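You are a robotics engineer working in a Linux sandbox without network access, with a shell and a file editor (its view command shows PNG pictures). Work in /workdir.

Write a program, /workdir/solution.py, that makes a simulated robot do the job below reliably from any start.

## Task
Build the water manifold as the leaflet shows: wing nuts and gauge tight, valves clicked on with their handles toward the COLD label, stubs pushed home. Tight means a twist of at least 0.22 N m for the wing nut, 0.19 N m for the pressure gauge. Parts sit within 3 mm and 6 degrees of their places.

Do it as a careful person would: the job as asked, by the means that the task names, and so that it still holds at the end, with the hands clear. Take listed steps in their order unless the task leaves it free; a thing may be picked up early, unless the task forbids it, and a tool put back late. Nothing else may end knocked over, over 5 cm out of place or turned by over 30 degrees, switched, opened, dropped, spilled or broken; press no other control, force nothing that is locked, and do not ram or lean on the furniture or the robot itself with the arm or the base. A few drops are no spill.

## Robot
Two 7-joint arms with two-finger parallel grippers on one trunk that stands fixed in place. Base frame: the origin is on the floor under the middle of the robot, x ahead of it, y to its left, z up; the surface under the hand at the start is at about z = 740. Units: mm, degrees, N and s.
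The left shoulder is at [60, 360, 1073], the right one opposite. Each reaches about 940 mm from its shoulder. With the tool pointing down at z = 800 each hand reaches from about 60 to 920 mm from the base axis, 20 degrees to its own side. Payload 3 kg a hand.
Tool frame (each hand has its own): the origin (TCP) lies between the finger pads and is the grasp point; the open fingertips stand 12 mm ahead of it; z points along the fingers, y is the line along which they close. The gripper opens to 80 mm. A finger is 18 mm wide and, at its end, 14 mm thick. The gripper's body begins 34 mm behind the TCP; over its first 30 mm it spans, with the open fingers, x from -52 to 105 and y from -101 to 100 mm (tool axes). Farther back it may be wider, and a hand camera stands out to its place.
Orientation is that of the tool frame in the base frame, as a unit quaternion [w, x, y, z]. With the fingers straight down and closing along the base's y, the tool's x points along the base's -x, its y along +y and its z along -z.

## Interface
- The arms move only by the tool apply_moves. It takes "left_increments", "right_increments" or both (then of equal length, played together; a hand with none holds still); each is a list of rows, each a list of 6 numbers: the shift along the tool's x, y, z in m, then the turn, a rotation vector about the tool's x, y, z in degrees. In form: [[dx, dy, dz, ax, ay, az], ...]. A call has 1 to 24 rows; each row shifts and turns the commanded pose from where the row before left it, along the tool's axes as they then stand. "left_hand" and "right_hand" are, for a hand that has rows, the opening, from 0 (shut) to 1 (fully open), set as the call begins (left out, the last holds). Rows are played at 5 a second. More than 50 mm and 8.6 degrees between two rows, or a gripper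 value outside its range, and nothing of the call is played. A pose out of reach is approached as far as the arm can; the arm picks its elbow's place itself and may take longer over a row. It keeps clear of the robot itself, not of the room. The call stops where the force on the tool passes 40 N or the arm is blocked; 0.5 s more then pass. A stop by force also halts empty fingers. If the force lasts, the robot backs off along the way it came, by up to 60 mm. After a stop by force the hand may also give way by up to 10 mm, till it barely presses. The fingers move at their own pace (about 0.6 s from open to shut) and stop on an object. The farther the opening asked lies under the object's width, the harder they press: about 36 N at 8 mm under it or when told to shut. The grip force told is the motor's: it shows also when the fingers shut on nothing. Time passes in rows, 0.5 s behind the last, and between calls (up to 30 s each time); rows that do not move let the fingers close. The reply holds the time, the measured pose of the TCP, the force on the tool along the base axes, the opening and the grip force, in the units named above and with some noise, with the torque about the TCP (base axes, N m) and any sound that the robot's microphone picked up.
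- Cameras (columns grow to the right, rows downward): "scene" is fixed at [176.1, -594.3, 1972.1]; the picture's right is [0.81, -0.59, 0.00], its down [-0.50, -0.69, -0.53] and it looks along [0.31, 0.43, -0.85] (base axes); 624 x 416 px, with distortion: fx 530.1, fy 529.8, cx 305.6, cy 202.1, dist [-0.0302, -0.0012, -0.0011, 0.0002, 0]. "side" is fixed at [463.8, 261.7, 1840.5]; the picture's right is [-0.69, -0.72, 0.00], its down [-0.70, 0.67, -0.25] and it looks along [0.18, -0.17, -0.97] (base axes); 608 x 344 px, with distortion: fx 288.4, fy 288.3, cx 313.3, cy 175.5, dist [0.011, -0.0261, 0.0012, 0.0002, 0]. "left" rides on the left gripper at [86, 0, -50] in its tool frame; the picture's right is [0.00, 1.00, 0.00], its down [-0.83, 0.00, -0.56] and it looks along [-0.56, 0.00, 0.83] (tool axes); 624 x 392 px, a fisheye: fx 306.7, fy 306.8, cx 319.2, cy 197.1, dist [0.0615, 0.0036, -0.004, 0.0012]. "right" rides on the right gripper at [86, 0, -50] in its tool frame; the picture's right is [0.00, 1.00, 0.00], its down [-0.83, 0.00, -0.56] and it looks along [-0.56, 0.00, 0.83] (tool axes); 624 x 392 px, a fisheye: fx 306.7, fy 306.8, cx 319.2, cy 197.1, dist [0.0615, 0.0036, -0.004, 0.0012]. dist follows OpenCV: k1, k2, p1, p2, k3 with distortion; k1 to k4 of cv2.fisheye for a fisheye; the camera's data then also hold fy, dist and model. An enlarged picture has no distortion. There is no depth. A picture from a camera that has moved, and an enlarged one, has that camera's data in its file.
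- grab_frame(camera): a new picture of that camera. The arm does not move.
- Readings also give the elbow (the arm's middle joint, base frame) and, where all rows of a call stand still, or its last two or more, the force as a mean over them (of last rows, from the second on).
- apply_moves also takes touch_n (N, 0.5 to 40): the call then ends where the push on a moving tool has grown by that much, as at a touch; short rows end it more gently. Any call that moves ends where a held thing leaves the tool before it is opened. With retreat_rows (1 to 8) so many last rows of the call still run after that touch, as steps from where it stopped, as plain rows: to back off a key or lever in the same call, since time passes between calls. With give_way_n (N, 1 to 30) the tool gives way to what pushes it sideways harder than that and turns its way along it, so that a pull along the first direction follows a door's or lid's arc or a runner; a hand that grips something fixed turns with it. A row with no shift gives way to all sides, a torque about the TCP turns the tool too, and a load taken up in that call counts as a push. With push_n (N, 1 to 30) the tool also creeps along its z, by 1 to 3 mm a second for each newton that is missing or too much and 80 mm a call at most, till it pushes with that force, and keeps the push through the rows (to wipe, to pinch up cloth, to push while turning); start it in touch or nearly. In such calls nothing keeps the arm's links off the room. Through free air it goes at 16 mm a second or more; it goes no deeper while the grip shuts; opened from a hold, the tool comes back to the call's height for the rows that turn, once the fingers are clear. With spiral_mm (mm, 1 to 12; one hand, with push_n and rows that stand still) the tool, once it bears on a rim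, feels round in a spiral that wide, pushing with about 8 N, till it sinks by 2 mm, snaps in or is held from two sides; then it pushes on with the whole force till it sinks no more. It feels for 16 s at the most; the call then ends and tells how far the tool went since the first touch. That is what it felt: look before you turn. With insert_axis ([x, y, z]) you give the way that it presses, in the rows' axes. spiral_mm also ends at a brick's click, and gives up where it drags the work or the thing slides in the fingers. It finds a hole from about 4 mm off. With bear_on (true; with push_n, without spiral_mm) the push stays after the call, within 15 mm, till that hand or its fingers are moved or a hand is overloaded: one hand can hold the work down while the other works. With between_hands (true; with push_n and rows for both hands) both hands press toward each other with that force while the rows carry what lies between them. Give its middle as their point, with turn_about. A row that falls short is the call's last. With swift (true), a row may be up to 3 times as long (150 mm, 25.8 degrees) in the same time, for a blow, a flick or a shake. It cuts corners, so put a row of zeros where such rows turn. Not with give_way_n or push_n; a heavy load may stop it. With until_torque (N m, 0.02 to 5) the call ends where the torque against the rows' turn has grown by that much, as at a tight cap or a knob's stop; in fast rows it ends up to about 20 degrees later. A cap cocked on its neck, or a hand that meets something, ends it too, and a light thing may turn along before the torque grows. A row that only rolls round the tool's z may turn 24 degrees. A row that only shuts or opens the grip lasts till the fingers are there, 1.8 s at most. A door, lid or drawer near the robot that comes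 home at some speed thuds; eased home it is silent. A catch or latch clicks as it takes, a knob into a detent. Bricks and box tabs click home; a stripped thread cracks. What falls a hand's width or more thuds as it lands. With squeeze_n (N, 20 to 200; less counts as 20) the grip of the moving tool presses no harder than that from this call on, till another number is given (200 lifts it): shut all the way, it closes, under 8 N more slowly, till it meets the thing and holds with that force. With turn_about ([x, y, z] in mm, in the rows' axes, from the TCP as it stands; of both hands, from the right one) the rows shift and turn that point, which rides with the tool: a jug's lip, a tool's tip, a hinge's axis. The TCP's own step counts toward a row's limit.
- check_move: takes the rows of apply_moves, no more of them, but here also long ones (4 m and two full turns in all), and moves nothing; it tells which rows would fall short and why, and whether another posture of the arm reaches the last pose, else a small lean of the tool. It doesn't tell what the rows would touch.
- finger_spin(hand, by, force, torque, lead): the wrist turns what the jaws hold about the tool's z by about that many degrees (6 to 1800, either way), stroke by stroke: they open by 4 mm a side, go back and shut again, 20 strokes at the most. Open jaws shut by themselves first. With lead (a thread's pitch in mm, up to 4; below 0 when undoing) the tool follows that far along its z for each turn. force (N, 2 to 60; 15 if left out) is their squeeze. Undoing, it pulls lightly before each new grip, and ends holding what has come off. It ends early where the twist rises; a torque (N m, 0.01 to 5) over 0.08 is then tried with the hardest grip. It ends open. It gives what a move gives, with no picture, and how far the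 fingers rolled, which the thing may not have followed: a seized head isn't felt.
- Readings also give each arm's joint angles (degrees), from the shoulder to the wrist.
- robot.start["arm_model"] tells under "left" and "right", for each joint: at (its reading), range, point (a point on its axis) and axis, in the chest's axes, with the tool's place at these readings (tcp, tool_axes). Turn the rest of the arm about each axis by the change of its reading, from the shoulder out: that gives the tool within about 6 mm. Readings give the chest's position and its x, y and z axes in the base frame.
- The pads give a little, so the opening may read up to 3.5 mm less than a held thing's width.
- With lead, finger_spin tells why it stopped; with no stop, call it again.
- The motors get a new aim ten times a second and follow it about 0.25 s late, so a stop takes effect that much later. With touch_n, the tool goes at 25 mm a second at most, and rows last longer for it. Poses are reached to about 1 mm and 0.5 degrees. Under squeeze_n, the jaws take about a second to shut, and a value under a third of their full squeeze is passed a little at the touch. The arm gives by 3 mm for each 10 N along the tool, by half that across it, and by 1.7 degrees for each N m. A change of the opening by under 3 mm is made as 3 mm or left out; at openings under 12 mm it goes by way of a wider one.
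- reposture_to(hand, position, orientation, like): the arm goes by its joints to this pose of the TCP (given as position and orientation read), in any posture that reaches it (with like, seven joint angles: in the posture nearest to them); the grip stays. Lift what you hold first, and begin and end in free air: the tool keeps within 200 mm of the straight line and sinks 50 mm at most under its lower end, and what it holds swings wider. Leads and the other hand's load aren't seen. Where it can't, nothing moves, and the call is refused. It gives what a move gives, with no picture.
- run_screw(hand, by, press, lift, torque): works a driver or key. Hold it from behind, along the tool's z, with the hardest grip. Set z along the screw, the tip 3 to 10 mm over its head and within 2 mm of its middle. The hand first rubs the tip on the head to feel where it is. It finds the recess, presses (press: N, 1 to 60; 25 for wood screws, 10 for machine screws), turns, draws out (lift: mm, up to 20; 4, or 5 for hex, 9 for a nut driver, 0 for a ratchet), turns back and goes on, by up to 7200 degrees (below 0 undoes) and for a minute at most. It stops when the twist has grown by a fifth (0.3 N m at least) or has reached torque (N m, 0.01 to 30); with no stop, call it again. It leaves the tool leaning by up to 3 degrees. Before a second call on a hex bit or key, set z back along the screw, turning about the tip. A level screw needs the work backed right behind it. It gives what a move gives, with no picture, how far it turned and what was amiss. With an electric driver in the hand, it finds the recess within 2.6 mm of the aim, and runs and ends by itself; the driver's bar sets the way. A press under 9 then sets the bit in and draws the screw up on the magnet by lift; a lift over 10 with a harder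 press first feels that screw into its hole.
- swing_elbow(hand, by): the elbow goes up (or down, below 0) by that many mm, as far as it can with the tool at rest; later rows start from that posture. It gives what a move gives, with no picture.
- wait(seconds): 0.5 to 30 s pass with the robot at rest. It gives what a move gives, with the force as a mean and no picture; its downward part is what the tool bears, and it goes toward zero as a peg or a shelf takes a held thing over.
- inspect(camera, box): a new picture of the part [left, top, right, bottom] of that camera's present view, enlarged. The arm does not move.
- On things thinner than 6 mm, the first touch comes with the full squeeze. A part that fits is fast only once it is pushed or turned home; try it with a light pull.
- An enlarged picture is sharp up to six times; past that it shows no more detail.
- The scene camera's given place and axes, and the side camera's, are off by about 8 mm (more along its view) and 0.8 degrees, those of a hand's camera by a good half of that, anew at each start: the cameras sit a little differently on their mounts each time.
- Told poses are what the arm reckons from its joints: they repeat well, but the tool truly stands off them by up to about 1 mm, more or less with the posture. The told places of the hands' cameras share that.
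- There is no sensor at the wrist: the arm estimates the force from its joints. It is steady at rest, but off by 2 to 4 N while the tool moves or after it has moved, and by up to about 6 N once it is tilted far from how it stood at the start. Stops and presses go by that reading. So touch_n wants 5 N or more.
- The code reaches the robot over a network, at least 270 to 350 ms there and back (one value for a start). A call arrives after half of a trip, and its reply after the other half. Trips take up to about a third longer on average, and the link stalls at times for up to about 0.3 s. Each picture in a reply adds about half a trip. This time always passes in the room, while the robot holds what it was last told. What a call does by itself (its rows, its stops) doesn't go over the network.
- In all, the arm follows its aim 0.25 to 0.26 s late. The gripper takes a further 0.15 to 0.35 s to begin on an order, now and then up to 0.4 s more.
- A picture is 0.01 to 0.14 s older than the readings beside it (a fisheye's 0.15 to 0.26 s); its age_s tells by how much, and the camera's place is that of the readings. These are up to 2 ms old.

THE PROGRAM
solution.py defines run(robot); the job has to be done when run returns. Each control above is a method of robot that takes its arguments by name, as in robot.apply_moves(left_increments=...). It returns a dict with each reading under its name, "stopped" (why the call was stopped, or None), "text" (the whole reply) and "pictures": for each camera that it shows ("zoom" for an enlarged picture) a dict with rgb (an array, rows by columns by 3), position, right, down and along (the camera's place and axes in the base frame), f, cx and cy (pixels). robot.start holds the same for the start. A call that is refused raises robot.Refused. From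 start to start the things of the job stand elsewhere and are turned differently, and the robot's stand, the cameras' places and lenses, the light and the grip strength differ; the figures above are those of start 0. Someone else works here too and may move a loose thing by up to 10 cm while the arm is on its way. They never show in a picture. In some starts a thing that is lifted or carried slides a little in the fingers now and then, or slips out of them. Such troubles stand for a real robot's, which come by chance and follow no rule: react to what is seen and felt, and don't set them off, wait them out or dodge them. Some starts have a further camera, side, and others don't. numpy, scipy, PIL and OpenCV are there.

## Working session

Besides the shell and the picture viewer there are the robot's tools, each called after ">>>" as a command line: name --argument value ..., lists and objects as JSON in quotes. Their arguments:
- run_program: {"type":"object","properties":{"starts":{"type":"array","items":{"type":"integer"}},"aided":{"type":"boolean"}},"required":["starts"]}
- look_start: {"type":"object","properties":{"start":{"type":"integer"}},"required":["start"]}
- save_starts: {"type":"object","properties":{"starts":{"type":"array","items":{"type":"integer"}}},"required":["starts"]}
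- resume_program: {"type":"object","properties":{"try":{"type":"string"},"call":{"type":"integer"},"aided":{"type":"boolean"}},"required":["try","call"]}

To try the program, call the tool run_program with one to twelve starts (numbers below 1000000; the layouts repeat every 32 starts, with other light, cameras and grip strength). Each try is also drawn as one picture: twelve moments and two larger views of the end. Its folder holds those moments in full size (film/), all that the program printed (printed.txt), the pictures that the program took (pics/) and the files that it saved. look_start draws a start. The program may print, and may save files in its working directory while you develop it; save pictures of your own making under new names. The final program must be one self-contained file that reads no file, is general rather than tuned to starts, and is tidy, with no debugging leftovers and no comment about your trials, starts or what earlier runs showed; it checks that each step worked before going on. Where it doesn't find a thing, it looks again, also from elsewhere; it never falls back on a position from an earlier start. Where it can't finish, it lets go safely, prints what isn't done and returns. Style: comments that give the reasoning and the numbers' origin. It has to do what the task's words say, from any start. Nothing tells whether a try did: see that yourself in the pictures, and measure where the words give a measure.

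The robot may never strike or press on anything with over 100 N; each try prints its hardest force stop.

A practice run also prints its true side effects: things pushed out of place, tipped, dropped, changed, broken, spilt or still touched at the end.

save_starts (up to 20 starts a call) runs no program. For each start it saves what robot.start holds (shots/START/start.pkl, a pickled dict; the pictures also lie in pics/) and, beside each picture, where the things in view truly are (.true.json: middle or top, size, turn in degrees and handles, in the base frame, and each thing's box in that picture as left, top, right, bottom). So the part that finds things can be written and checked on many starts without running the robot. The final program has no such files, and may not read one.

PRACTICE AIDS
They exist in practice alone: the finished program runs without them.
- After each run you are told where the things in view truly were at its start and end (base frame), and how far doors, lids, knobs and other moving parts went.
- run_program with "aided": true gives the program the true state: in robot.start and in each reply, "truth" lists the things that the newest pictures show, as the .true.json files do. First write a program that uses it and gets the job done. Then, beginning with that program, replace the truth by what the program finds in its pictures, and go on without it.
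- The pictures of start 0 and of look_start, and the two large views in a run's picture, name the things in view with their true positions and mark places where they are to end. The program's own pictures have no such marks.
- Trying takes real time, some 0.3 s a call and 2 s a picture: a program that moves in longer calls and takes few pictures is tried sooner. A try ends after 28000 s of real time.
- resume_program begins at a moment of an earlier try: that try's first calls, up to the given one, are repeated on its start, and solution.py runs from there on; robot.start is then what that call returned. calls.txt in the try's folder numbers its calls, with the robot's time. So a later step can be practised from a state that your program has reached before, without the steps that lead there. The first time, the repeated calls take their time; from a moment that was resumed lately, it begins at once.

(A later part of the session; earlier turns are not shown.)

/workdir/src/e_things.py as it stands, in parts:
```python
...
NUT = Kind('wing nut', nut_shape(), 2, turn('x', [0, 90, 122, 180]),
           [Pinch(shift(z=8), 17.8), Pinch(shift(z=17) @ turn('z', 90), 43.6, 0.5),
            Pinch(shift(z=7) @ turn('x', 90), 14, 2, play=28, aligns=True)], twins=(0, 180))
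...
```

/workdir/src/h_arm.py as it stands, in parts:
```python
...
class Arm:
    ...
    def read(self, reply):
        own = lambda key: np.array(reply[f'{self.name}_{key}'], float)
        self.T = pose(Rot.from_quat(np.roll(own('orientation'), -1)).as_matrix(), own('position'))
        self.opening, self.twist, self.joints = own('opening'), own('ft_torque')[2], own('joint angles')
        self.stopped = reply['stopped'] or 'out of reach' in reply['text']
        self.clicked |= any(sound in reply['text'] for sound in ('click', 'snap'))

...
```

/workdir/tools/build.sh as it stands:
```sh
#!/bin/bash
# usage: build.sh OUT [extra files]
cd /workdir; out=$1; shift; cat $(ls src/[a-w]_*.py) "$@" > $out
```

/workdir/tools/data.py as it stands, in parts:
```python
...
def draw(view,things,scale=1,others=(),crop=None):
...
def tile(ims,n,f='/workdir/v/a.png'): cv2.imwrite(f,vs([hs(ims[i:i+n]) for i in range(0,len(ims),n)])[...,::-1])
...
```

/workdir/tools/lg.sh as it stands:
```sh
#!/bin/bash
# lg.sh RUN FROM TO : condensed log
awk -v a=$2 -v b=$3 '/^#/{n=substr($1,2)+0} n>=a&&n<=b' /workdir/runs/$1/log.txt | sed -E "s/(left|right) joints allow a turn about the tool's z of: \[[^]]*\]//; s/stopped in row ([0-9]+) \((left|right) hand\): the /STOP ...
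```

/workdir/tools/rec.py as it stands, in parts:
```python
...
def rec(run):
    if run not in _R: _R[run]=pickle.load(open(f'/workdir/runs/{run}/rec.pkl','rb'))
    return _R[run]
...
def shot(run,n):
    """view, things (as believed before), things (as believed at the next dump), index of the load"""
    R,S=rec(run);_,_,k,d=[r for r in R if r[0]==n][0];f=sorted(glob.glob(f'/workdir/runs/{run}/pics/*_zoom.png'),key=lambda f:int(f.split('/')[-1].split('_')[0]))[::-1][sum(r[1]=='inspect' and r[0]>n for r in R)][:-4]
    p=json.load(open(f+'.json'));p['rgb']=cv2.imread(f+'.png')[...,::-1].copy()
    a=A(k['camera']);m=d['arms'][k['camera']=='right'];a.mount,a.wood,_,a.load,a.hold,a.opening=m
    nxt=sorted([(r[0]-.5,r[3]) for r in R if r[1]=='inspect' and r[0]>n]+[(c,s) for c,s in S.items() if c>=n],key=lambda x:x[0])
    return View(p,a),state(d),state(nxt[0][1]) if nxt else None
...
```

```bash
cd /workdir; tools/lg.sh 031_start72 185 262 | cut -c1-180; echo; tools/lg.sh 031_start93 150 200 | cut -c1-180
```

```text
#185 t 452.0 r n1 d0 a3 p [ 410.1 -122.3 814 ] F [ 1.4 -2.4 -1.7] Mz 0.50 o 16.3 
#186 t 453.4 r n1 d0 a0 hand: 0.7 p [ 410 -122.3 814 ] F [ 0.2 -1.8 -1.9] Mz -0.11 o 56.3 
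#187 t 455.1 r n4 d44 a0 p [ 410.3 -122 857 ] F [ 0 -1.9 -0.5] Mz -0.02 o 56.3 
 fit board (6, 3) q 0.42 e 0.68 [ 0.4 -1.3 1.1 0.3 0.1 -0.2]
 fit wing nut (5, 2) q 0.36 [ 0.7 -0.9 1.6 0.5 -0.6 5.7]
 fit wing nut (5, 2) q 0.33 [ 0.7 -0.8 1.5 0.7 -1.4 -5.5]
 fit wing nut (5, 2) q 0.66 [ 0.6 -0.6 1.2 -0.4 -1.9 4.7]
== drag @188 t 455 right 
#189 cpu 1.0 t 460.4 r n15 d492 a96 hand: 1.0 p [ 886.5 -125.7 830.5] F [ 0.5 -1.6 -1.2] Mz 0.11 o 80.0 
== see_loose @189 t 460 right 
 fit wing nut (10, 5) q 0.51 [0 0.2 0.3 0.5 0.2 0.1]
 fit wing nut (6, 3) q 0.51 [0 0 0.2 0.1 0 -0.3]
 fit wing nut (6, 3) q 0.51 [0 0.2 0.2 0.1 0 -0.2]
#191 t 466.2 r n10 d70 a0 touch_n: 5, hand: 0.0 p [ 887.8 -123.7 764.5] F [-1 -0.8 1.2] Mz 0.12 o 0.0 
#192 t 468.1 r n5 d30 a0 push_n: 5, insert_axis: [0.42, 0.0, 0.91] p [ 859.4 -114.5 754.7] F [ 1.6 -2.4 0.8] Mz 0.01 o 0.0 
#193 t 469.9 r n5 d75 a0 p [ 859.4 -114.3 828.5] F [-0.6 -1.8 -1.1] Mz 0.07 o 0.0 
#194 t 471.5 r n1 d0 a0 hand: 1.0 p [ 859.2 -114.2 828.2] F [ 0.2 -0.7 -0.8] Mz 0.02 o 80.0 
== see_loose @194 t 472 right 
 fit wing nut (10, 5) q 0.04 [ 12 5.2 5.7 -6.5 9.8 -19.8]
!! SETBACK the wing nut is not where it was
== free_hand @195 t 472 left
#196 t 473.3 l n2 d0 a0 p [ 421 560.5 1047.5] F [ 0.4 0.6 -1.1] Mz 0.04 o 80.0 
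== free_hand @196 t 473 right
#197 t 474.6 r n2 d2 a0 p [ 859.5 -113.7 830 ] F [-0.5 -0.9 -2 ] Mz 0.11 o 80.0 
== survey @197 t 475
#198 t 479.3 r n19 d664 a42 p [ 419.8 -559.4 1049.1] F [ 1.4 0.1 -0.4] Mz -0.08 o 80.0 
#199 t 480.9 reposture_tor n1 d0 a0 position: [420.0, -560.0, 1050.0], orientation: [0.0, 0.0, 1.0, 0.0], like: [-10, -23, -18, 145, -8, 58, -23] p [ 419.7 -560.1 1050.1] F [ 0.3 -
#200 t 482.7 l n5 d126 a30 hand: 1.0 p [ 537.9 529.6 1084.3] F [ 0.2 -0.4 -0.6] Mz 0.08 o 80.0 
#202 t 485.5 l n7 d224 a45 hand: 1.0 p [ 570.9 308.5 1067.8] F [-0.3 3.7 -2 ] Mz 0.06 o 80.0 
#204 t 488.2 l n6 d175 a39 hand: 1.0 p [ 722.8 220.7 1078.7] F [ 2 1.1 -1.5] Mz 0.01 o 80.0 
#206 t 491.1 l n8 d239 a44 hand: 1.0 p [ 484 235.9 1077.6] F [3.2 0 0 ] Mz 0.14 o 80.0 
#208 t 495.2 l n13 d434 a50 hand: 1.0 p [ 764.7 566.3 1081.6] F [ 1.9 1.2 -0.1] Mz -0.05 o 80.0 
#210 t 499.4 l n14 d346 a95 p [ 420.2 560.6 1049.1] F [ 1.7 0.5 -0.4] Mz 0.04 o 80.0 
#211 t 500.9 reposture_tol n1 d0 a0 position: [420.0, 560.0, 1050.0], orientation: [0.0, 0.0, 1.0, 0.0], like: [-10, -23, -18, 145, -8, 58, -23] p [ 419.7 559.9 1050 ] F [ 1.3 1.3 
#212 t 502.7 r n5 d127 a30 hand: 1.0 p [ 537.4 -529.5 1085.2] F [-0.2 -1.6 -1.2] Mz -0.21 o 80.0 
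#214 t 505.5 r n7 d224 a46 hand: 1.0 p [ 572 -309 1067.3] F [ 0.3 -0.7 -0.2] Mz 0.00 o 80.0 
#216 t 508.0 r n6 d175 a39 hand: 1.0 p [ 721.9 -219.8 1077.7] F [ 0.8 -1.5 -0.1] Mz -0.16 o 80.0 
#218 t 511.0 r n8 d239 a44 hand: 1.0 p [ 483.7 -235.1 1077.8] F [ 0.8 -0.5 -0.9] Mz -0.23 o 80.0 
#220 t 514.9 r n13 d435 a50 hand: 1.0 p [ 764.9 -566.6 1082.3] F [ 1.3 -0.8 -1.4] Mz -0.25 o 80.0 
 hot manifold [365.8 11.6 785.6] tilt 0
 cold manifold [449.8 11.8 785.5] tilt 0
 board [407.8 -0.3 776 ] tilt 0
 leaflet [980.2 159.3 895.3] tilt 0
 peg board [443 326.3 750.6] tilt 0
 red stub [ 622.8 -143.8 793.5] tilt 0
 blue stub [ 613.1 -188.8 793.5] tilt 0
 red stub [ 593.6 -279 793.6] tilt 0
 blue stub [632.4 -98.8 793.4] tilt 0
 gauge stand [665.1 252.7 749.8] tilt 0
 blue stub [ 603.4 -234 793.4] tilt 0
 red valve [615.5 168.1 751.3] tilt 92
 gauge [684.1 274.9 776.2] tilt 0
 blue valve [687.8 431.5 751.5] tilt 92
 strap [407.6 121.7 789.8] tilt 0
 blue valve [373.2 422.9 756.8] tilt 76
 red valve [466.4 447.2 759 ] tilt 74
 blue valve [378.2 237.2 757.5] tilt 104
 strap [ 408.1 -122.3 789.5] tilt 0
 wing nut [ 408.2 -122.4 810.1] tilt 0
 wing nut [ 898.2 -117.8 748.7] tilt 90
 rack [ 613 -188.9 756.5] tilt 0
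 missing [] mounts [array([-0.4, -4.9, 1.8, 0.1, -0.3, 0 ]), array([-4.6, 3.6, 8.1, -0.1, 0.1, 0.3])]
== drag @221 t 515 right 
#222 cpu 12.0 t 531.5 r n16 d514 a90 hand: 1.0 p [ 886.4 -121.2 907.6] F [ 0.2 -0.2 -2.2] Mz -0.01 o 80.0 
== see_loose @222 t 532 right 
 fit wing nut (10, 5) q 0.61 [-0.1 0.9 0.7 0.9 0.8 1.5]
 fit wing nut (6, 3) q 0.61 [ 0.2 0.1 0.1 0.1 0.1 -0.4]
 fit wing nut (6, 3) q 0.61 [0.1 0.9 0.1 0.1 0 1 ]
#224 t 540.5 r n11 d147 a0 touch_n: 5, hand: 0.0 p [ 886.6 -120.2 764.7] F [-0.7 -2.1 1.8] Mz 0.19 o 0.0 
#225 t 542.4 r n5 d30 a0 push_n: 5, insert_axis: [0.42, -0.0, 0.91] p [ 858.6 -110.7 754.7] F [2.5 0.2 0.7] Mz 0.05 o 0.0 
#226 t 544.4 r n6 d120 a0 p [ 858.2 -110.7 873.9] F [-0.4 -0.9 0.1] Mz 0.09 o 0.0 
#227 t 546.0 r n1 d0 a0 hand: 1.0 p [ 858.2 -110.7 873.9] F [-0.4 -0.9 0.1] Mz 0.08 o 80.0 
== see_loose @227 t 546 right 
 fit wing nut (10, 5) q 0.03 [ 2.1 -2.8 13.4 2.2 2.5 -27.3]
!! SETBACK the wing nut is not where it was
== free_hand @228 t 546 left
#229 t 547.8 l n2 d0 a0 p [ 419.9 560.1 1049.9] F [-0.7 2.2 0.6] Mz 0.07 o 80.0 
== free_hand @229 t 548 right
#230 t 549.1 r n2 d1 a0 p [ 858.1 -111 874.9] F [-0.2 -1 -0.4] Mz -0.01 o 80.0 
== survey @230 t 549
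#231 t 553.7 r n19 d651 a34 p [ 419.4 -560.8 1048.6] F [ 0.2 -0.7 -0.5] Mz -0.01 o 80.0 
#232 t 555.6 l n5 d131 a30 hand: 1.0 p [ 517.7 479.5 1085.9] F [ 1.6 -1.2 0.3] Mz 0.03 o 80.0 
#234 t 559.1 l n11 d271 a75 hand: 1.0 p [ 601.4 223.2 1069.9] F [-0.7 0.2 -0.2] Mz 0.10 o 80.0 
#236 t 562.5 l n10 d114 a70 hand: 1.0 p [ 701.3 169.3 1078 ] F [ 1 0.5 -0.5] Mz 0.15 o 80.0 
#238 t 566.1 l n11 d198 a80 hand: 1.0 p [ 507.4 208 1078 ] F [ 1 0.5 -0.4] Mz 0.09 o 80.0 
#240 t 570.3 l n14 d392 a91 hand: 1.0 p [ 806.4 462 1082.7] F [0.7 1 0 ] Mz 0.07 o 80.0 
#242 t 576.4 l n24 d400 a171 p [ 420.3 560.3 1049.8] F [ 1.9 0.6 -1.8] Mz -0.02 o 80.0 
#243 t 577.9 reposture_tol n1 d0 a0 position: [420.0, 560.0, 1050.0], orientation: [0.0, 0.0, 1.0, 0.0], like: [-10, -23, -18, 145, -8, 58, -23] p [ 420.2 559.8 1049.8] F [ 0.7 0.3
#244 t 579.9 r n5 d131 a30 hand: 1.0 p [ 517.3 -480.6 1085.4] F [ 0.4 -1 -0.3] Mz -0.19 o 80.0 
#246 t 583.4 r n11 d272 a76 hand: 1.0 p [ 602.3 -223 1067.4] F [-0.4 -1.2 -1.5] Mz -0.06 o 80.0 
#248 t 586.8 r n10 d113 a70 hand: 1.0 p [ 701.6 -170.6 1078 ] F [ 0.4 -0.4 -0.9] Mz -0.21 o 80.0 
#250 t 590.4 r n11 d198 a80 hand: 1.0 p [ 507.8 -207.2 1079.3] F [ 0 -1.1 -0.2] Mz -0.17 o 80.0 
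#252 t 594.6 r n14 d393 a92 hand: 1.0 p [ 807.4 -461.2 1080.3] F [ 0.7 -1.3 -1.1] Mz -0.06 o 80.0 
 hot manifold [365.6 11.6 785.4] tilt 0
 cold manifold [449.6 11.7 785.2] tilt 0
 board [407.6 -0.3 775.8] tilt 0
 leaflet [980.2 159.3 895.3] tilt 0
 peg board [443.2 326.4 751 ] tilt 0
 red stub [ 622.9 -144.2 793.3] tilt 0
 blue stub [ 613.2 -189.4 793.3] tilt 0
 red stub [ 593.6 -279.6 793.4] tilt 0
 blue stub [632.6 -99.2 793.4] tilt 0
 gauge stand [665.6 253 749.6] tilt 0
 blue stub [ 603.4 -234.5 793.4] tilt 0
 red valve [616.1 168.1 751.6] tilt 92
 gauge [684.4 274.9 776.5] tilt 0
 blue valve [688.2 431.5 751.8] tilt 92
 strap [407.5 121.7 789.8] tilt 0
 blue valve [374 422.4 757.7] tilt 76
 red valve [467.4 446.4 759.8] tilt 74
 blue valve [378.5 237.1 758 ] tilt 105
 strap [ 407.8 -122.3 789 ] tilt 0
 wing nut [ 407.9 -122.4 809.6] tilt 0
 wing nut [ 899 -117.7 748.8] tilt 90
 rack [ 613.1 -189.4 756.5] tilt 0
 missing [] mounts [array([-0.4, -4.9, 1.8, 0.1, -0.3, 0 ]), array([-4.6, 3.6, 8.1, -0.1, 0.1, 0.3])]
== drag @253 t 595 right 
#254 cpu 11.6 t 611.8 r n21 d412 a157 hand: 1.0 p [ 888.4 -121 914.3] F [ 0.1 -1 -0.4] Mz -0.04 o 80.0 
== see_loose @254 t 612 right 
 fit wing nut (10, 5) q 0.61 [0 0.9 0.6 0.9 0.8 1.2]
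 fit wing nut (6, 3) q 0.61 [ 0.2 0.1 0.1 0.1 0.1 -0.4]
 fit wing nut (6, 3) q 0.61 [0.2 1 0.1 0.1 0.1 0.8]
#256 t 621.5 r n12 d155 a0 touch_n: 5, hand: 0.0 p [ 887 -120.2 764.7] F [-0.2 -1.3 -0.6] Mz 0.01 o 0.0 STOP12 force
#257 t 623.3 r n5 d30 a0 push_n: 5, insert_axis: [0.42, 0.0, 0.91] p [ 859.8 -110.9 754.7] F [ 2.9 -2.9 2.5] Mz 0.04 o 0.0 
#258 t 625.4 r n6 d125 a0 p [ 859.5 -110.1 878.8] F [ 1.4 -1.2 -1.4] Mz 0.04 o 0.0 
#259 t 627.0 r n1 d0 a0 hand: 1.0 p [ 859.5 -110.2 878.7] F [ 1.4 -1.3 -1.4] Mz 0.04 o 80.0 
== see_loose @259 t 627 right 
 fit wing nut (10, 5) q 0.03 [ 4.2 -5.4 7.2 -11.9 -40 -14.2]
!! SETBACK the wing nut is not where it was
== free_hand @260 t 627 left
#261 t 628.8 l n2 d0 a0 p [ 419.9 560.1 1050.2] F [-0.2 2 -1.3] Mz -0.08 o 80.0 
== free_hand @261 t 629 right
#262 t 630.0 r n2 d0 a0 p [ 859.5 -110.2 878.7] F [ 1.5 -1.3 -1.3] Mz 0.02 o 80.0 
== survey @262 t 630

#150 t 351.9 r n1 d0 a3 p [647.3 37 813.6] F [-0.4 0.1 1.2] Mz -0.01 o 16.5 
#151 t 353.0 r n1 d0 a3 p [647.4 36.8 813.6] F [-1.8 -1.2 2.4] Mz 0.11 o 16.5 
#152 t 354.0 r n1 d0 a3 p [647.4 36.7 813.6] F [-1.2 -1.9 0.2] Mz 0.28 o 16.5 
#153 t 355.1 r n1 d0 a3 p [647.4 36.8 813.6] F [-1.2 -0.8 2.4] Mz 0.46 o 16.5 
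#154 t 356.6 r n1 d0 a0 hand: 0.7 p [647.4 36.7 813.6] F [0.6 0.1 0.6] Mz -0.01 o 55.4 
#155 t 358.4 r n4 d45 a0 p [647.4 36.9 858.1] F [-0.6 1 -0.1] Mz 0.04 o 55.4 
 fit board (6, 3) q 0.40 e 0.65 [-0.4 0.1 1.5 -0.1 0 0 ]
 fit wing nut (5, 2) q 0.25 [ 0.3 -0.4 -0.5 2.2 0.5 1.8]
 fit wing nut (5, 2) q 0.25 [ 0.3 -0.4 -0.6 0.6 -2.8 -2.5]
 fit wing nut (5, 2) q 0.61 [ 0.6 -0.9 -0.2 -0.6 -1.3 4.5]
== drag @156 t 358 right 
#157 cpu 1.0 t 363.6 r n14 d472 a70 hand: 1.0 p [ 906.9 -352.7 829.4] F [-1.9 -0.1 -0.4] Mz 0.20 o 79.5 
== see_loose @157 t 364 right 
 fit wing nut (10, 5) q 0.67 [-1.4 0.5 0.2 0.2 -0.9 0.3]
 fit wing nut (6, 3) q 0.66 [-0.1 0 0.2 0 0 0.1]
 fit wing nut (6, 3) q 0.66 [-1.5 0.6 0.2 0 0 0.4]
#159 t 369.7 r n10 d68 a0 touch_n: 5, hand: 0.0 p [ 905.9 -350.7 767 ] F [-1.9 -0.4 1.4] Mz 0.22 o 0.0 STOP10 force
#160 t 371.8 r n6 d30 a0 push_n: 5, insert_axis: [-0.43, -0.0, 0.9] p [ 883.9 -331.6 759.4] F [-0.5 0.4 0.2] Mz 0.08 o 0.0 
#161 t 373.7 r n5 d70 a0 p [ 882.9 -332.2 829.3] F [-0.7 1.5 0.8] Mz 0.09 o 0.0 
#162 t 375.3 r n1 d0 a0 hand: 1.0 p [ 882.9 -332.1 829.2] F [-0.6 1.5 0.8] Mz 0.09 o 79.9 
== see_loose @162 t 375 right 
 fit wing nut (10, 5) q 0.02 [-7.6 -8.8 3.5 0.3 17.5 -1 ]
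!! SETBACK the wing nut is not where it was
== free_hand @163 t 375 left
#164 t 377.2 l n2 d0 a0 p [ 421 560.9 1050.9] F [ 0.1 -0.7 -0.2] Mz 0.13 o 79.9 
== free_hand @164 t 377 right
#165 t 378.5 r n2 d0 a0 p [ 882.9 -332.1 830.5] F [-0.4 1.1 0.2] Mz 0.08 o 79.9 
== survey @165 t 378
#166 t 384.2 r n24 d566 a166 p [ 421.5 -559.6 1051.1] F [ 0.2 0.1 -0.4] Mz 0.00 o 79.9 
#167 t 385.2 r n1 d0 a0 p [ 421.6 -559.8 1050.7] F [-0.2 0.4 -0.1] Mz 0.04 o 79.9 
#168 t 387.5 l n6 d164 a31 hand: 1.0 p [ 497.5 420.7 1086.7] F [-0.1 1.4 1.9] Mz 0.28 o 79.9 
#170 t 390.7 l n9 d247 a59 hand: 1.0 p [ 551 179.3 1066.9] F [0.1 0.7 0.6] Mz 0.24 o 79.9 
#172 t 393.7 l n8 d148 a53 hand: 1.0 p [ 681.6 109.8 1077.4] F [0 0.2 1.4] Mz 0.14 o 79.9 
#174 t 397.0 l n9 d222 a60 hand: 1.0 p [ 460.7 138.3 1078.7] F [-0.3 1.3 1.1] Mz 0.08 o 79.9 
#176 t 401.0 l n13 d428 a69 hand: 1.0 p [ 761.2 443.4 1081.3] F [-0.4 0.1 0.8] Mz 0.04 o 79.9 
#178 t 406.2 l n19 d362 a128 p [ 419.9 560.9 1050 ] F [-1.3 0.2 0.8] Mz 0.22 o 79.9 
#179 t 407.7 reposture_tol n1 d0 a0 position: [420.0, 560.0, 1050.0], orientation: [0.0, 0.0, 1.0, 0.0], like: [-10, -23, -18, 145, -8, 58, -23] p [ 420.6 560 1049.8] F [-0.6 0.5 0
#180 t 410.5 r n6 d164 a31 hand: 1.0 p [ 499 -421.5 1087 ] F [ 0.5 -0.1 -0.9] Mz -0.09 o 79.9 
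#182 t 414.5 r n9 d248 a59 hand: 1.0 p [ 551.6 -178.2 1068.9] F [-1.4 0.3 -0.2] Mz 0.16 o 79.9 
#184 t 417.6 r n8 d147 a53 hand: 1.0 p [ 681.3 -109.8 1077.7] F [-1.9 -0.5 -1.6] Mz 0.10 o 79.9 
#186 t 420.8 r n9 d222 a60 hand: 1.0 p [ 461.3 -136.8 1078.1] F [-0.1 -1.6 -0.5] Mz -0.04 o 79.9 
#188 t 424.8 r n13 d429 a69 hand: 1.0 p [ 761.4 -443.5 1080 ] F [-0.6 0.4 0.6] Mz 0.17 o 79.9 
 hot manifold [692.3 -96.6 785.3] tilt 0
 cold manifold [608.3 -98.5 785.4] tilt 0
 board [650.1 -85.6 775.8] tilt 0
 leaflet [1057.6 -70.3 895.1] tilt 0
 gauge stand [737.3 179.6 750.1] tilt 0
 peg board [626.6 219.3 750 ] tilt 0
 red stub [ 755.2 -371 793.9] tilt 0
 blue stub [ 754.6 -416.9 793.8] tilt 0
 red stub [ 753.1 -509.1 793.8] tilt 0
 blue stub [ 753.8 -462.9 793.8] tilt 0
 blue stub [ 756 -325 793.8] tilt 0
 blue valve [658.5 326.1 761.1] tilt 92
 strap [ 652.8 -207.5 789.9] tilt 0
 strap [647.4 36.4 789 ] tilt 0
 gauge [502.4 1.8 766.4] tilt 0
 red valve [715.8 273.4 751.9] tilt 92
 red valve [784.6 256.6 751.6] tilt 92
 blue valve [ 495.8 -144.9 751.5] tilt 92
 blue valve [526.3 90.2 751.1] tilt 92
 wing nut [647.4 36.5 808.2] tilt 0
 wing nut [ 919.2 -355.2 749 ] tilt 90
 rack [ 754.6 -417 756.5] tilt 0
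 missing [] mounts [array([ 0.8, 2.9, 1.8, -0.2, 0.2, 0 ]), array([ 4.3, -1.8, 4.8, 0 , 0 , -0.2])]
== drag @189 t 425 right 
#190 cpu 18.2 t 446.6 r n11 d320 a38 hand: 1.0 p [ 907.7 -351.3 830.4] F [-2.2 0.4 0 ] Mz 0.12 o 79.9 
== see_loose @190 t 447 right 
 fit wing nut (10, 5) q 0.67 [-1.3 -0.1 0.3 0.1 -0.9 -0.6]
 fit wing nut (6, 3) q 0.66 [-0.1 0 0.1 0 0 0 ]
 fit wing nut (6, 3) q 0.66 [-1.4 -0.1 0.1 0 0 -0.6]
#192 t 453.2 r n10 d70 a0 touch_n: 5, hand: 0.0 p [ 906.3 -351.5 767.1] F [-2 1.7 1.4] Mz 0.24 o 0.0 STOP10 force
#193 t 455.2 r n6 d30 a0 push_n: 5, insert_axis: [-0.42, 0.01, 0.91] p [ 882.2 -331.8 757.8] F [-0.7 -0.5 1.1] Mz 0.21 o 0.0 
#194 t 457.1 r n5 d72 a0 p [ 882.6 -331.6 829.6] F [-1.1 0.4 0.3] Mz 0.06 o 0.0 
#195 t 458.9 r n1 d0 a0 hand: 1.0 p [ 882.6 -331.7 829.4] F [-1.1 0.3 0.3] Mz 0.06 o 79.9 
== see_loose @195 t 459 right 
 fit wing nut (10, 5) q 0.02 [-7.2 -7 4.4 5 17.2 0.8]
!! SETBACK the wing nut is not where it was
== free_hand @196 t 459 left
#197 t 460.8 l n2 d0 a0 p [ 420.2 560 1050 ] F [-0.2 1.4 0.5] Mz 0.21 o 79.9 
== free_hand @197 t 461 right
#198 t 462.1 r n2 d0 a0 p [ 882.6 -331.6 829.4] F [-1.2 0.2 0.3] Mz 0.07 o 79.9 
== survey @198 t 462
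#199 t 467.9 r n24 d566 a167 p [ 419.6 -557.3 1051.8] F [ 0.4 -0.8 0.3] Mz 0.06 o 79.9 
#200 t 468.9 r n1 d0 a0 p [ 419.5 -557.4 1051.5] F [ 0.4 -1.1 0.5] Mz 0.09 o 79.9 
```

```bash
cd /workdir; cat tools/fake.py | head -80; cat tools/data.py
```

```text
# offline fake robot: kinematic, crude contact, ray-cast pictures.  env: TROUBLE=seed, SURVEY=1, VERB=1, STEPS=a:b
__name__='x';exec(open('/workdir/tools/chk.py').read())
import traceback
exec(open('/workdir/tools/dls.py').read())
RGB=np.array([[205,178,138],[175,135,35],[195,42,40],[36,80,172],[30,30,32],[142,141,138],[0,0,0],[105,100,92]],np.float32)
LIGHT=unit(np.array([.3,.2,1.]))
_pl={}
def planes_of(h):
    if id(h) not in _pl: _pl[id(h)]=(h,np.unique(h.equations.round(5),axis=0))
    return _pl[id(h)][1]
FH={}
def render(cam,f,cen,things,tool,opening,rng):
    N=624;u=(np.arange(N)[:,None]-cen)/f;D=(np.stack(np.broadcast_arrays(u[None,:,0],u[:,1:],1.),-1)@cam[:3,:3].T).astype(np.float32);o=cam[:3,3]
    Z=np.where(D[...,2]<0,(TABLE-o[2])/np.minimum(D[...,2],-1e-6),1e6).astype(np.float32);P=o+D*Z[...,None]
    on=(P[...,0]>290)&(P[...,0]<1200)&(np.abs(P[...,1])<680)
    im=np.where(on[...,None],RGB[0]*(1+.02*np.sin(P[...,1:2]/3+np.sin(P[...,:1]/40))),np.float32([150,148,145])).astype(np.float32)
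    items=[(t.T,h,c) for t in things for h,(_,c) in zip(t.shape.hulls,t.shape.pieces)]
    k=round(float(opening),1)
    if k not in FH: FH[k]=[ConvexHull(c) for c in finger_corners(k)]
    items+=[(tool,h,BLACK if i%2==0 else GREY) for i,h in enumerate(FH[k])]
    ci=inv(cam)
    for T,h,c in items:
        L=apply(ci@T,h.points)
        if L[:,2].max()<5: continue
        if L[:,2].min()<5: a,b=np.zeros(2,int),np.full(2,N)
        else:
            uv=f*L[:,:2]/L[:,2:]+cen;a=np.clip(uv.min(0),0,N).astype(int);b=np.clip(uv.max(0)+2,0,N).astype(int)
        if (b<=a).any(): continue
        pl=(planes_of(h)@inv(T));s=(slice(a[1],b[1]),slice(a[0],b[0]));d=D[s].reshape(-1,3)
        r=d@pl[:,:3].T.astype(np.float32);h0=(pl[:,:3]@o+pl[:,3]).astype(np.float32);r[np.abs(r)<1e-7]=1e-7;t=-h0/r
        en=np.where(r<0,t,-1);i=en.argmax(1);en=en[np.arange(len(i)),i];lv=np.where(r>0,t,1e7).min(1)
        hit=((en<lv)&(en>5)&(en<Z[s].ravel())).reshape(Z[s].shape)
        n=pl[i,:3].reshape(hit.shape+(3,))[hit];Z[s][hit]=en.reshape(hit.shape)[hit]
        im[s][hit]=RGB[c]*(.62+.38*np.maximum(n@LIGHT,-.3))[:,None]
    im=cv2.GaussianBlur(im,(0,0),.9)+rng.normal(0,1.5,im.shape)
    return np.clip(im,0,255).astype(np.uint8)
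class Fake:
    class Refused(Exception): pass
    def __init__(s,n,trouble):
        s.start=pickle.load(open(f'/workdir/shots/{n}/start.pkl','rb'));s.things=load(n)[0];s.rng=np.random.default_rng(n+100*trouble);s.trouble=trouble
        for t in s.things:
            if t.kind.pinches and t.info[0] is False and levelled(t) is not None and abs(levelled(t)[2,3]-t.T[2,3])<1.5 and norm(offset(levelled(t),t.T)[3:])<.1: t.T=levelled(t)
        s.board=[t for t in s.things if t.kind is BOARD][0];s.seats=[x for st in leaflet() for x in st];s.t=0;s.calls=0;s.pics=0;s.events=[];s.order=[]
        s.h={}
        for h in('left','right'):
            a=types.SimpleNamespace(chain=Chain(s.start,h),T=pose(Rot.from_quat(np.roll(s.start[h+'_orientation'],-1)).as_matrix(),s.start[h+'_position']),open=80.,ask=80.,load=None,G=None,twist=0.,fixed=None)
            a.C=a.T.copy();s.h[h]=a
        s.moved=0;s.drops=0;s.cpu=time.process_time()
    def ev(s,m):
        s.events.append(m)
        if VERB: print('   ! %.0f'%s.t,m)
    def reply(s,stopped=None,text=''):
        r={'stopped':stopped,'text':text,'t':s.t}
        for h,a in s.h.items():
            T=nudge(a.T,np.r_[s.rng.normal(0,.2,3),s.rng.normal(0,.002,3)])
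            r.update({h+'_position':T[:3,3],h+'_orientation':np.roll(Rot.from_matrix(T[:3,:3]).as_quat(),1),h+'_opening':a.open,h+'_wrist_force':np.zeros(3),h+'_ft_torque':np.r_[0,0,a.twist+s.rng.normal(0,.02)],h+'_joint angles':np.array(Arm.PARKED)})
        s.cpu=time.process_time();return r
    def tick(s): s.t+=time.process_time()-s.cpu+.35;s.calls+=1
    def seat_of(s,t): return next((x for x in s.seats if x.thing is t),None)
    def aligned(s,t,T):
        for x in s.seats:
            if x.kind is t.kind and x.thing is None and (x.on is None or x.on.thing):
                G=x.nearest(s.board,T);m=offset(G,T)
                if norm(m[:2])<1.2 and np.degrees(norm(m[3:5]))<4 and abs(np.degrees(m[5]))<8 and m[2]<x.depth+6: return x,G,m[2]
    def contact(s,a,T):
        H=apply(T,np.vstack([BODY,finger_points(a.open)]))
        if H[:,2].min()<TABLE-.3: return 'hand-table'
        L=None
        if a.load:
            LT=T@a.G;al=s.aligned(a.load,LT)
            if al:
                if al[2]<0: return 'seat'
            else:
                L=apply(LT,np.vstack([a.load.shape.skin[:500],a.load.shape.corners[::3]]))
                if L[:,2].min()<min(TABLE,a.low)-.2: return 'load-table'
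        for t in s.things:
            if t is a.load or t is a.fixed: continue
            for P,w in((H,'hand'),(L,'load')):
                if P is None or (w=='load' and t in a.touching): continue
                P=P[norm(P-t.middle)<t.shape.radius]
import pickle,json,glob,time,sys,os,types
os.environ.setdefault('OMP_NUM_THREADS','1');os.environ.setdefault('OPENBLAS_NUM_THREADS','1')
os.system('/workdir/tools/build.sh /tmp/lib_%d.py'%os.getpid())
exec(compile(open('/tmp/lib_%d.py'%os.getpid()).read(),'/tmp/lib_%d.py'%os.getpid(),'exec'))
cv2.setNumThreads(1)
np.set_printoptions(precision=2,suppress=True,linewidth=170)
class A:
    def __init__(s,n): s.name=n;s.mount=np.eye(4);s.wood=None;s.opening=80
def survey(n):
    d=f'007_start{n}' if n<12 else f'025_start{n+32}' if n<24 else f'026_start{n+32}'
    arms={h:A(h) for h in('left','right')}
    return [View(p,arms[p['hand']]) for p in pickle.load(open(f'/workdir/runs/{d}/shots.pkl','rb'))]
def truth(n):
    out={}
    for f in glob.glob(f'/workdir/shots/{n}/pics/*.true.json'):
        d=json.load(open(f))
        for t in (d if isinstance(d,list) else d['things']): out[(t['name'],tuple(t['centre']))]=t
    return list(out.values())
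def draw(view,things,scale=1,others=(),crop=None):
    im=cv2.resize(view.rgb,None,fx=scale,fy=scale,interpolation=cv2.INTER_CUBIC)
    for t in things:
        if not view.shows(t.middle,t.shape.radius): continue
        s=EdgeSearch(t,view,list(things)+list(others),1,t.middle)
        if not s.count: continue
        for u in (view.project(s.points)[0]+.5)*scale-.5: cv2.circle(im,tuple((u*16).round().astype(int)),int(10),(0,255,0),-1,cv2.LINE_AA,4)
    if crop is not None:
        u=((view.project(crop[0])[0]+.5)*scale).astype(int);r=crop[1];im=np.pad(im,((r,r),(r,r),(0,0)));u=np.clip(u,0,np.array(im.shape[1::-1])-2*r);im=im[u[1]:u[1]+2*r,u[0]:u[0]+2*r]
    return im
def hs(ims):
    h=max(i.shape[0] for i in ims);return np.hstack([np.pad(i,((0,h-i.shape[0]),(0,3),(0,0))) for i in ims])
def vs(ims):
    w=max(i.shape[1] for i in ims);return np.vstack([np.pad(i,((0,3),(0,w-i.shape[1]),(0,0))) for i in ims])
def tile(ims,n,f='/workdir/v/a.png'): cv2.imwrite(f,vs([hs(ims[i:i+n]) for i in range(0,len(ims),n)])[...,::-1])
def six(A,B): return offset(A,B)*[1,1,1,57.3,57.3,57.3]
def ortho(views,z=742,res=2,lo=(250,-750),hi=(1150,750)):
    X,Y=np.meshgrid(np.arange(hi[0],lo[0],-res),np.arange(hi[1],lo[1],-res),indexing='ij');P=np.stack([X,Y,X*0+z],-1).astype(float)
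    acc=np.zeros(X.shape+(3,));W=np.zeros(X.shape)+1e-9
    for v in views:
        uv,d=v.project(P);w=sample(v.free,uv)*(unit(v.camera[:3,3]-P)[...,2])**30;acc+=sample(v.rgb,uv)*w[...,None];W+=w
    return (acc/W[...,None]).astype(np.uint8)
PAL=np.array([[200,170,120],[255,220,0],[255,0,0],[0,60,255],[0,0,0],[160,200,200],[0,160,0]],float)
def classes(m): return np.clip(np.tensordot(np.moveaxis(m[:6],0,-1),PAL[:6],1)*(1-m[6][...,None]*.8)+m[6][...,None]*PAL[6]*.8,0,255).astype(np.uint8)
```

```bash
cd /workdir; cat > /tmp/v1.py <<'E'
exec(open('/workdir/tools/rec.py').read())
ims=[]
for run,ns in (('031_start72',(190,195)),('031_start93',(158,163))):
    for n in ns:
        v,b,a=shot(run,n);ims.append(cv2.resize(draw(v,[t for t in b if t.kind is NUT]),(470,470)))
    for t in b:
        if t.kind is NUT: print(run,t.T.round(2))
tile(ims,2)
E
python3 /tmp/v1.py; sed -n 1,12p runs/031_start72/calls.txt | cut -c1-200; grep -n "^19[0-4]" runs/031_start72/calls.txt | cut -c1-900
```

```text
031_start72 [[  0.77   0.    -0.63 876.4 ]
 [ -0.63  -0.    -0.77 -98.59]
 [ -0.     1.    -0.   749.13]
 [  0.     0.     0.     1.  ]]
031_start72 [[   0.92    0.38    0.    408.62]
 [  -0.38    0.92   -0.01 -123.35]
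 [  -0.      0.      1.    799.29]
 [   0.      0.      0.      1.  ]]
031_start93 [[ -0.72  -0.7   -0.   646.42]
 [  0.7   -0.72   0.    36.26]
 [ -0.     0.     1.   798.7 ]
 [  0.     0.     0.     1.  ]]
031_start93 [[   1.     -0.     -0.01  895.16]
 [  -0.01   -0.     -1.   -325.05]
 [   0.      1.     -0.    749.08]
 [   0.      0.      0.      1.  ]]
1 1.2 s apply_moves
2 2.4 s apply_moves
3 4.8 s apply_moves
4 7.5 s apply_moves
5 7.8 s inspect
6 11.0 s apply_moves
7 11.3 s inspect
8 14.4 s apply_moves
9 14.7 s inspect
10 17.9 s apply_moves
11 18.2 s inspect
12 22.1 s apply_moves
190:190 460.7 s inspect
191:191 466.2 s apply_moves
192:192 468.1 s apply_moves
193:193 469.9 s apply_moves
194:194 471.5 s apply_moves
```

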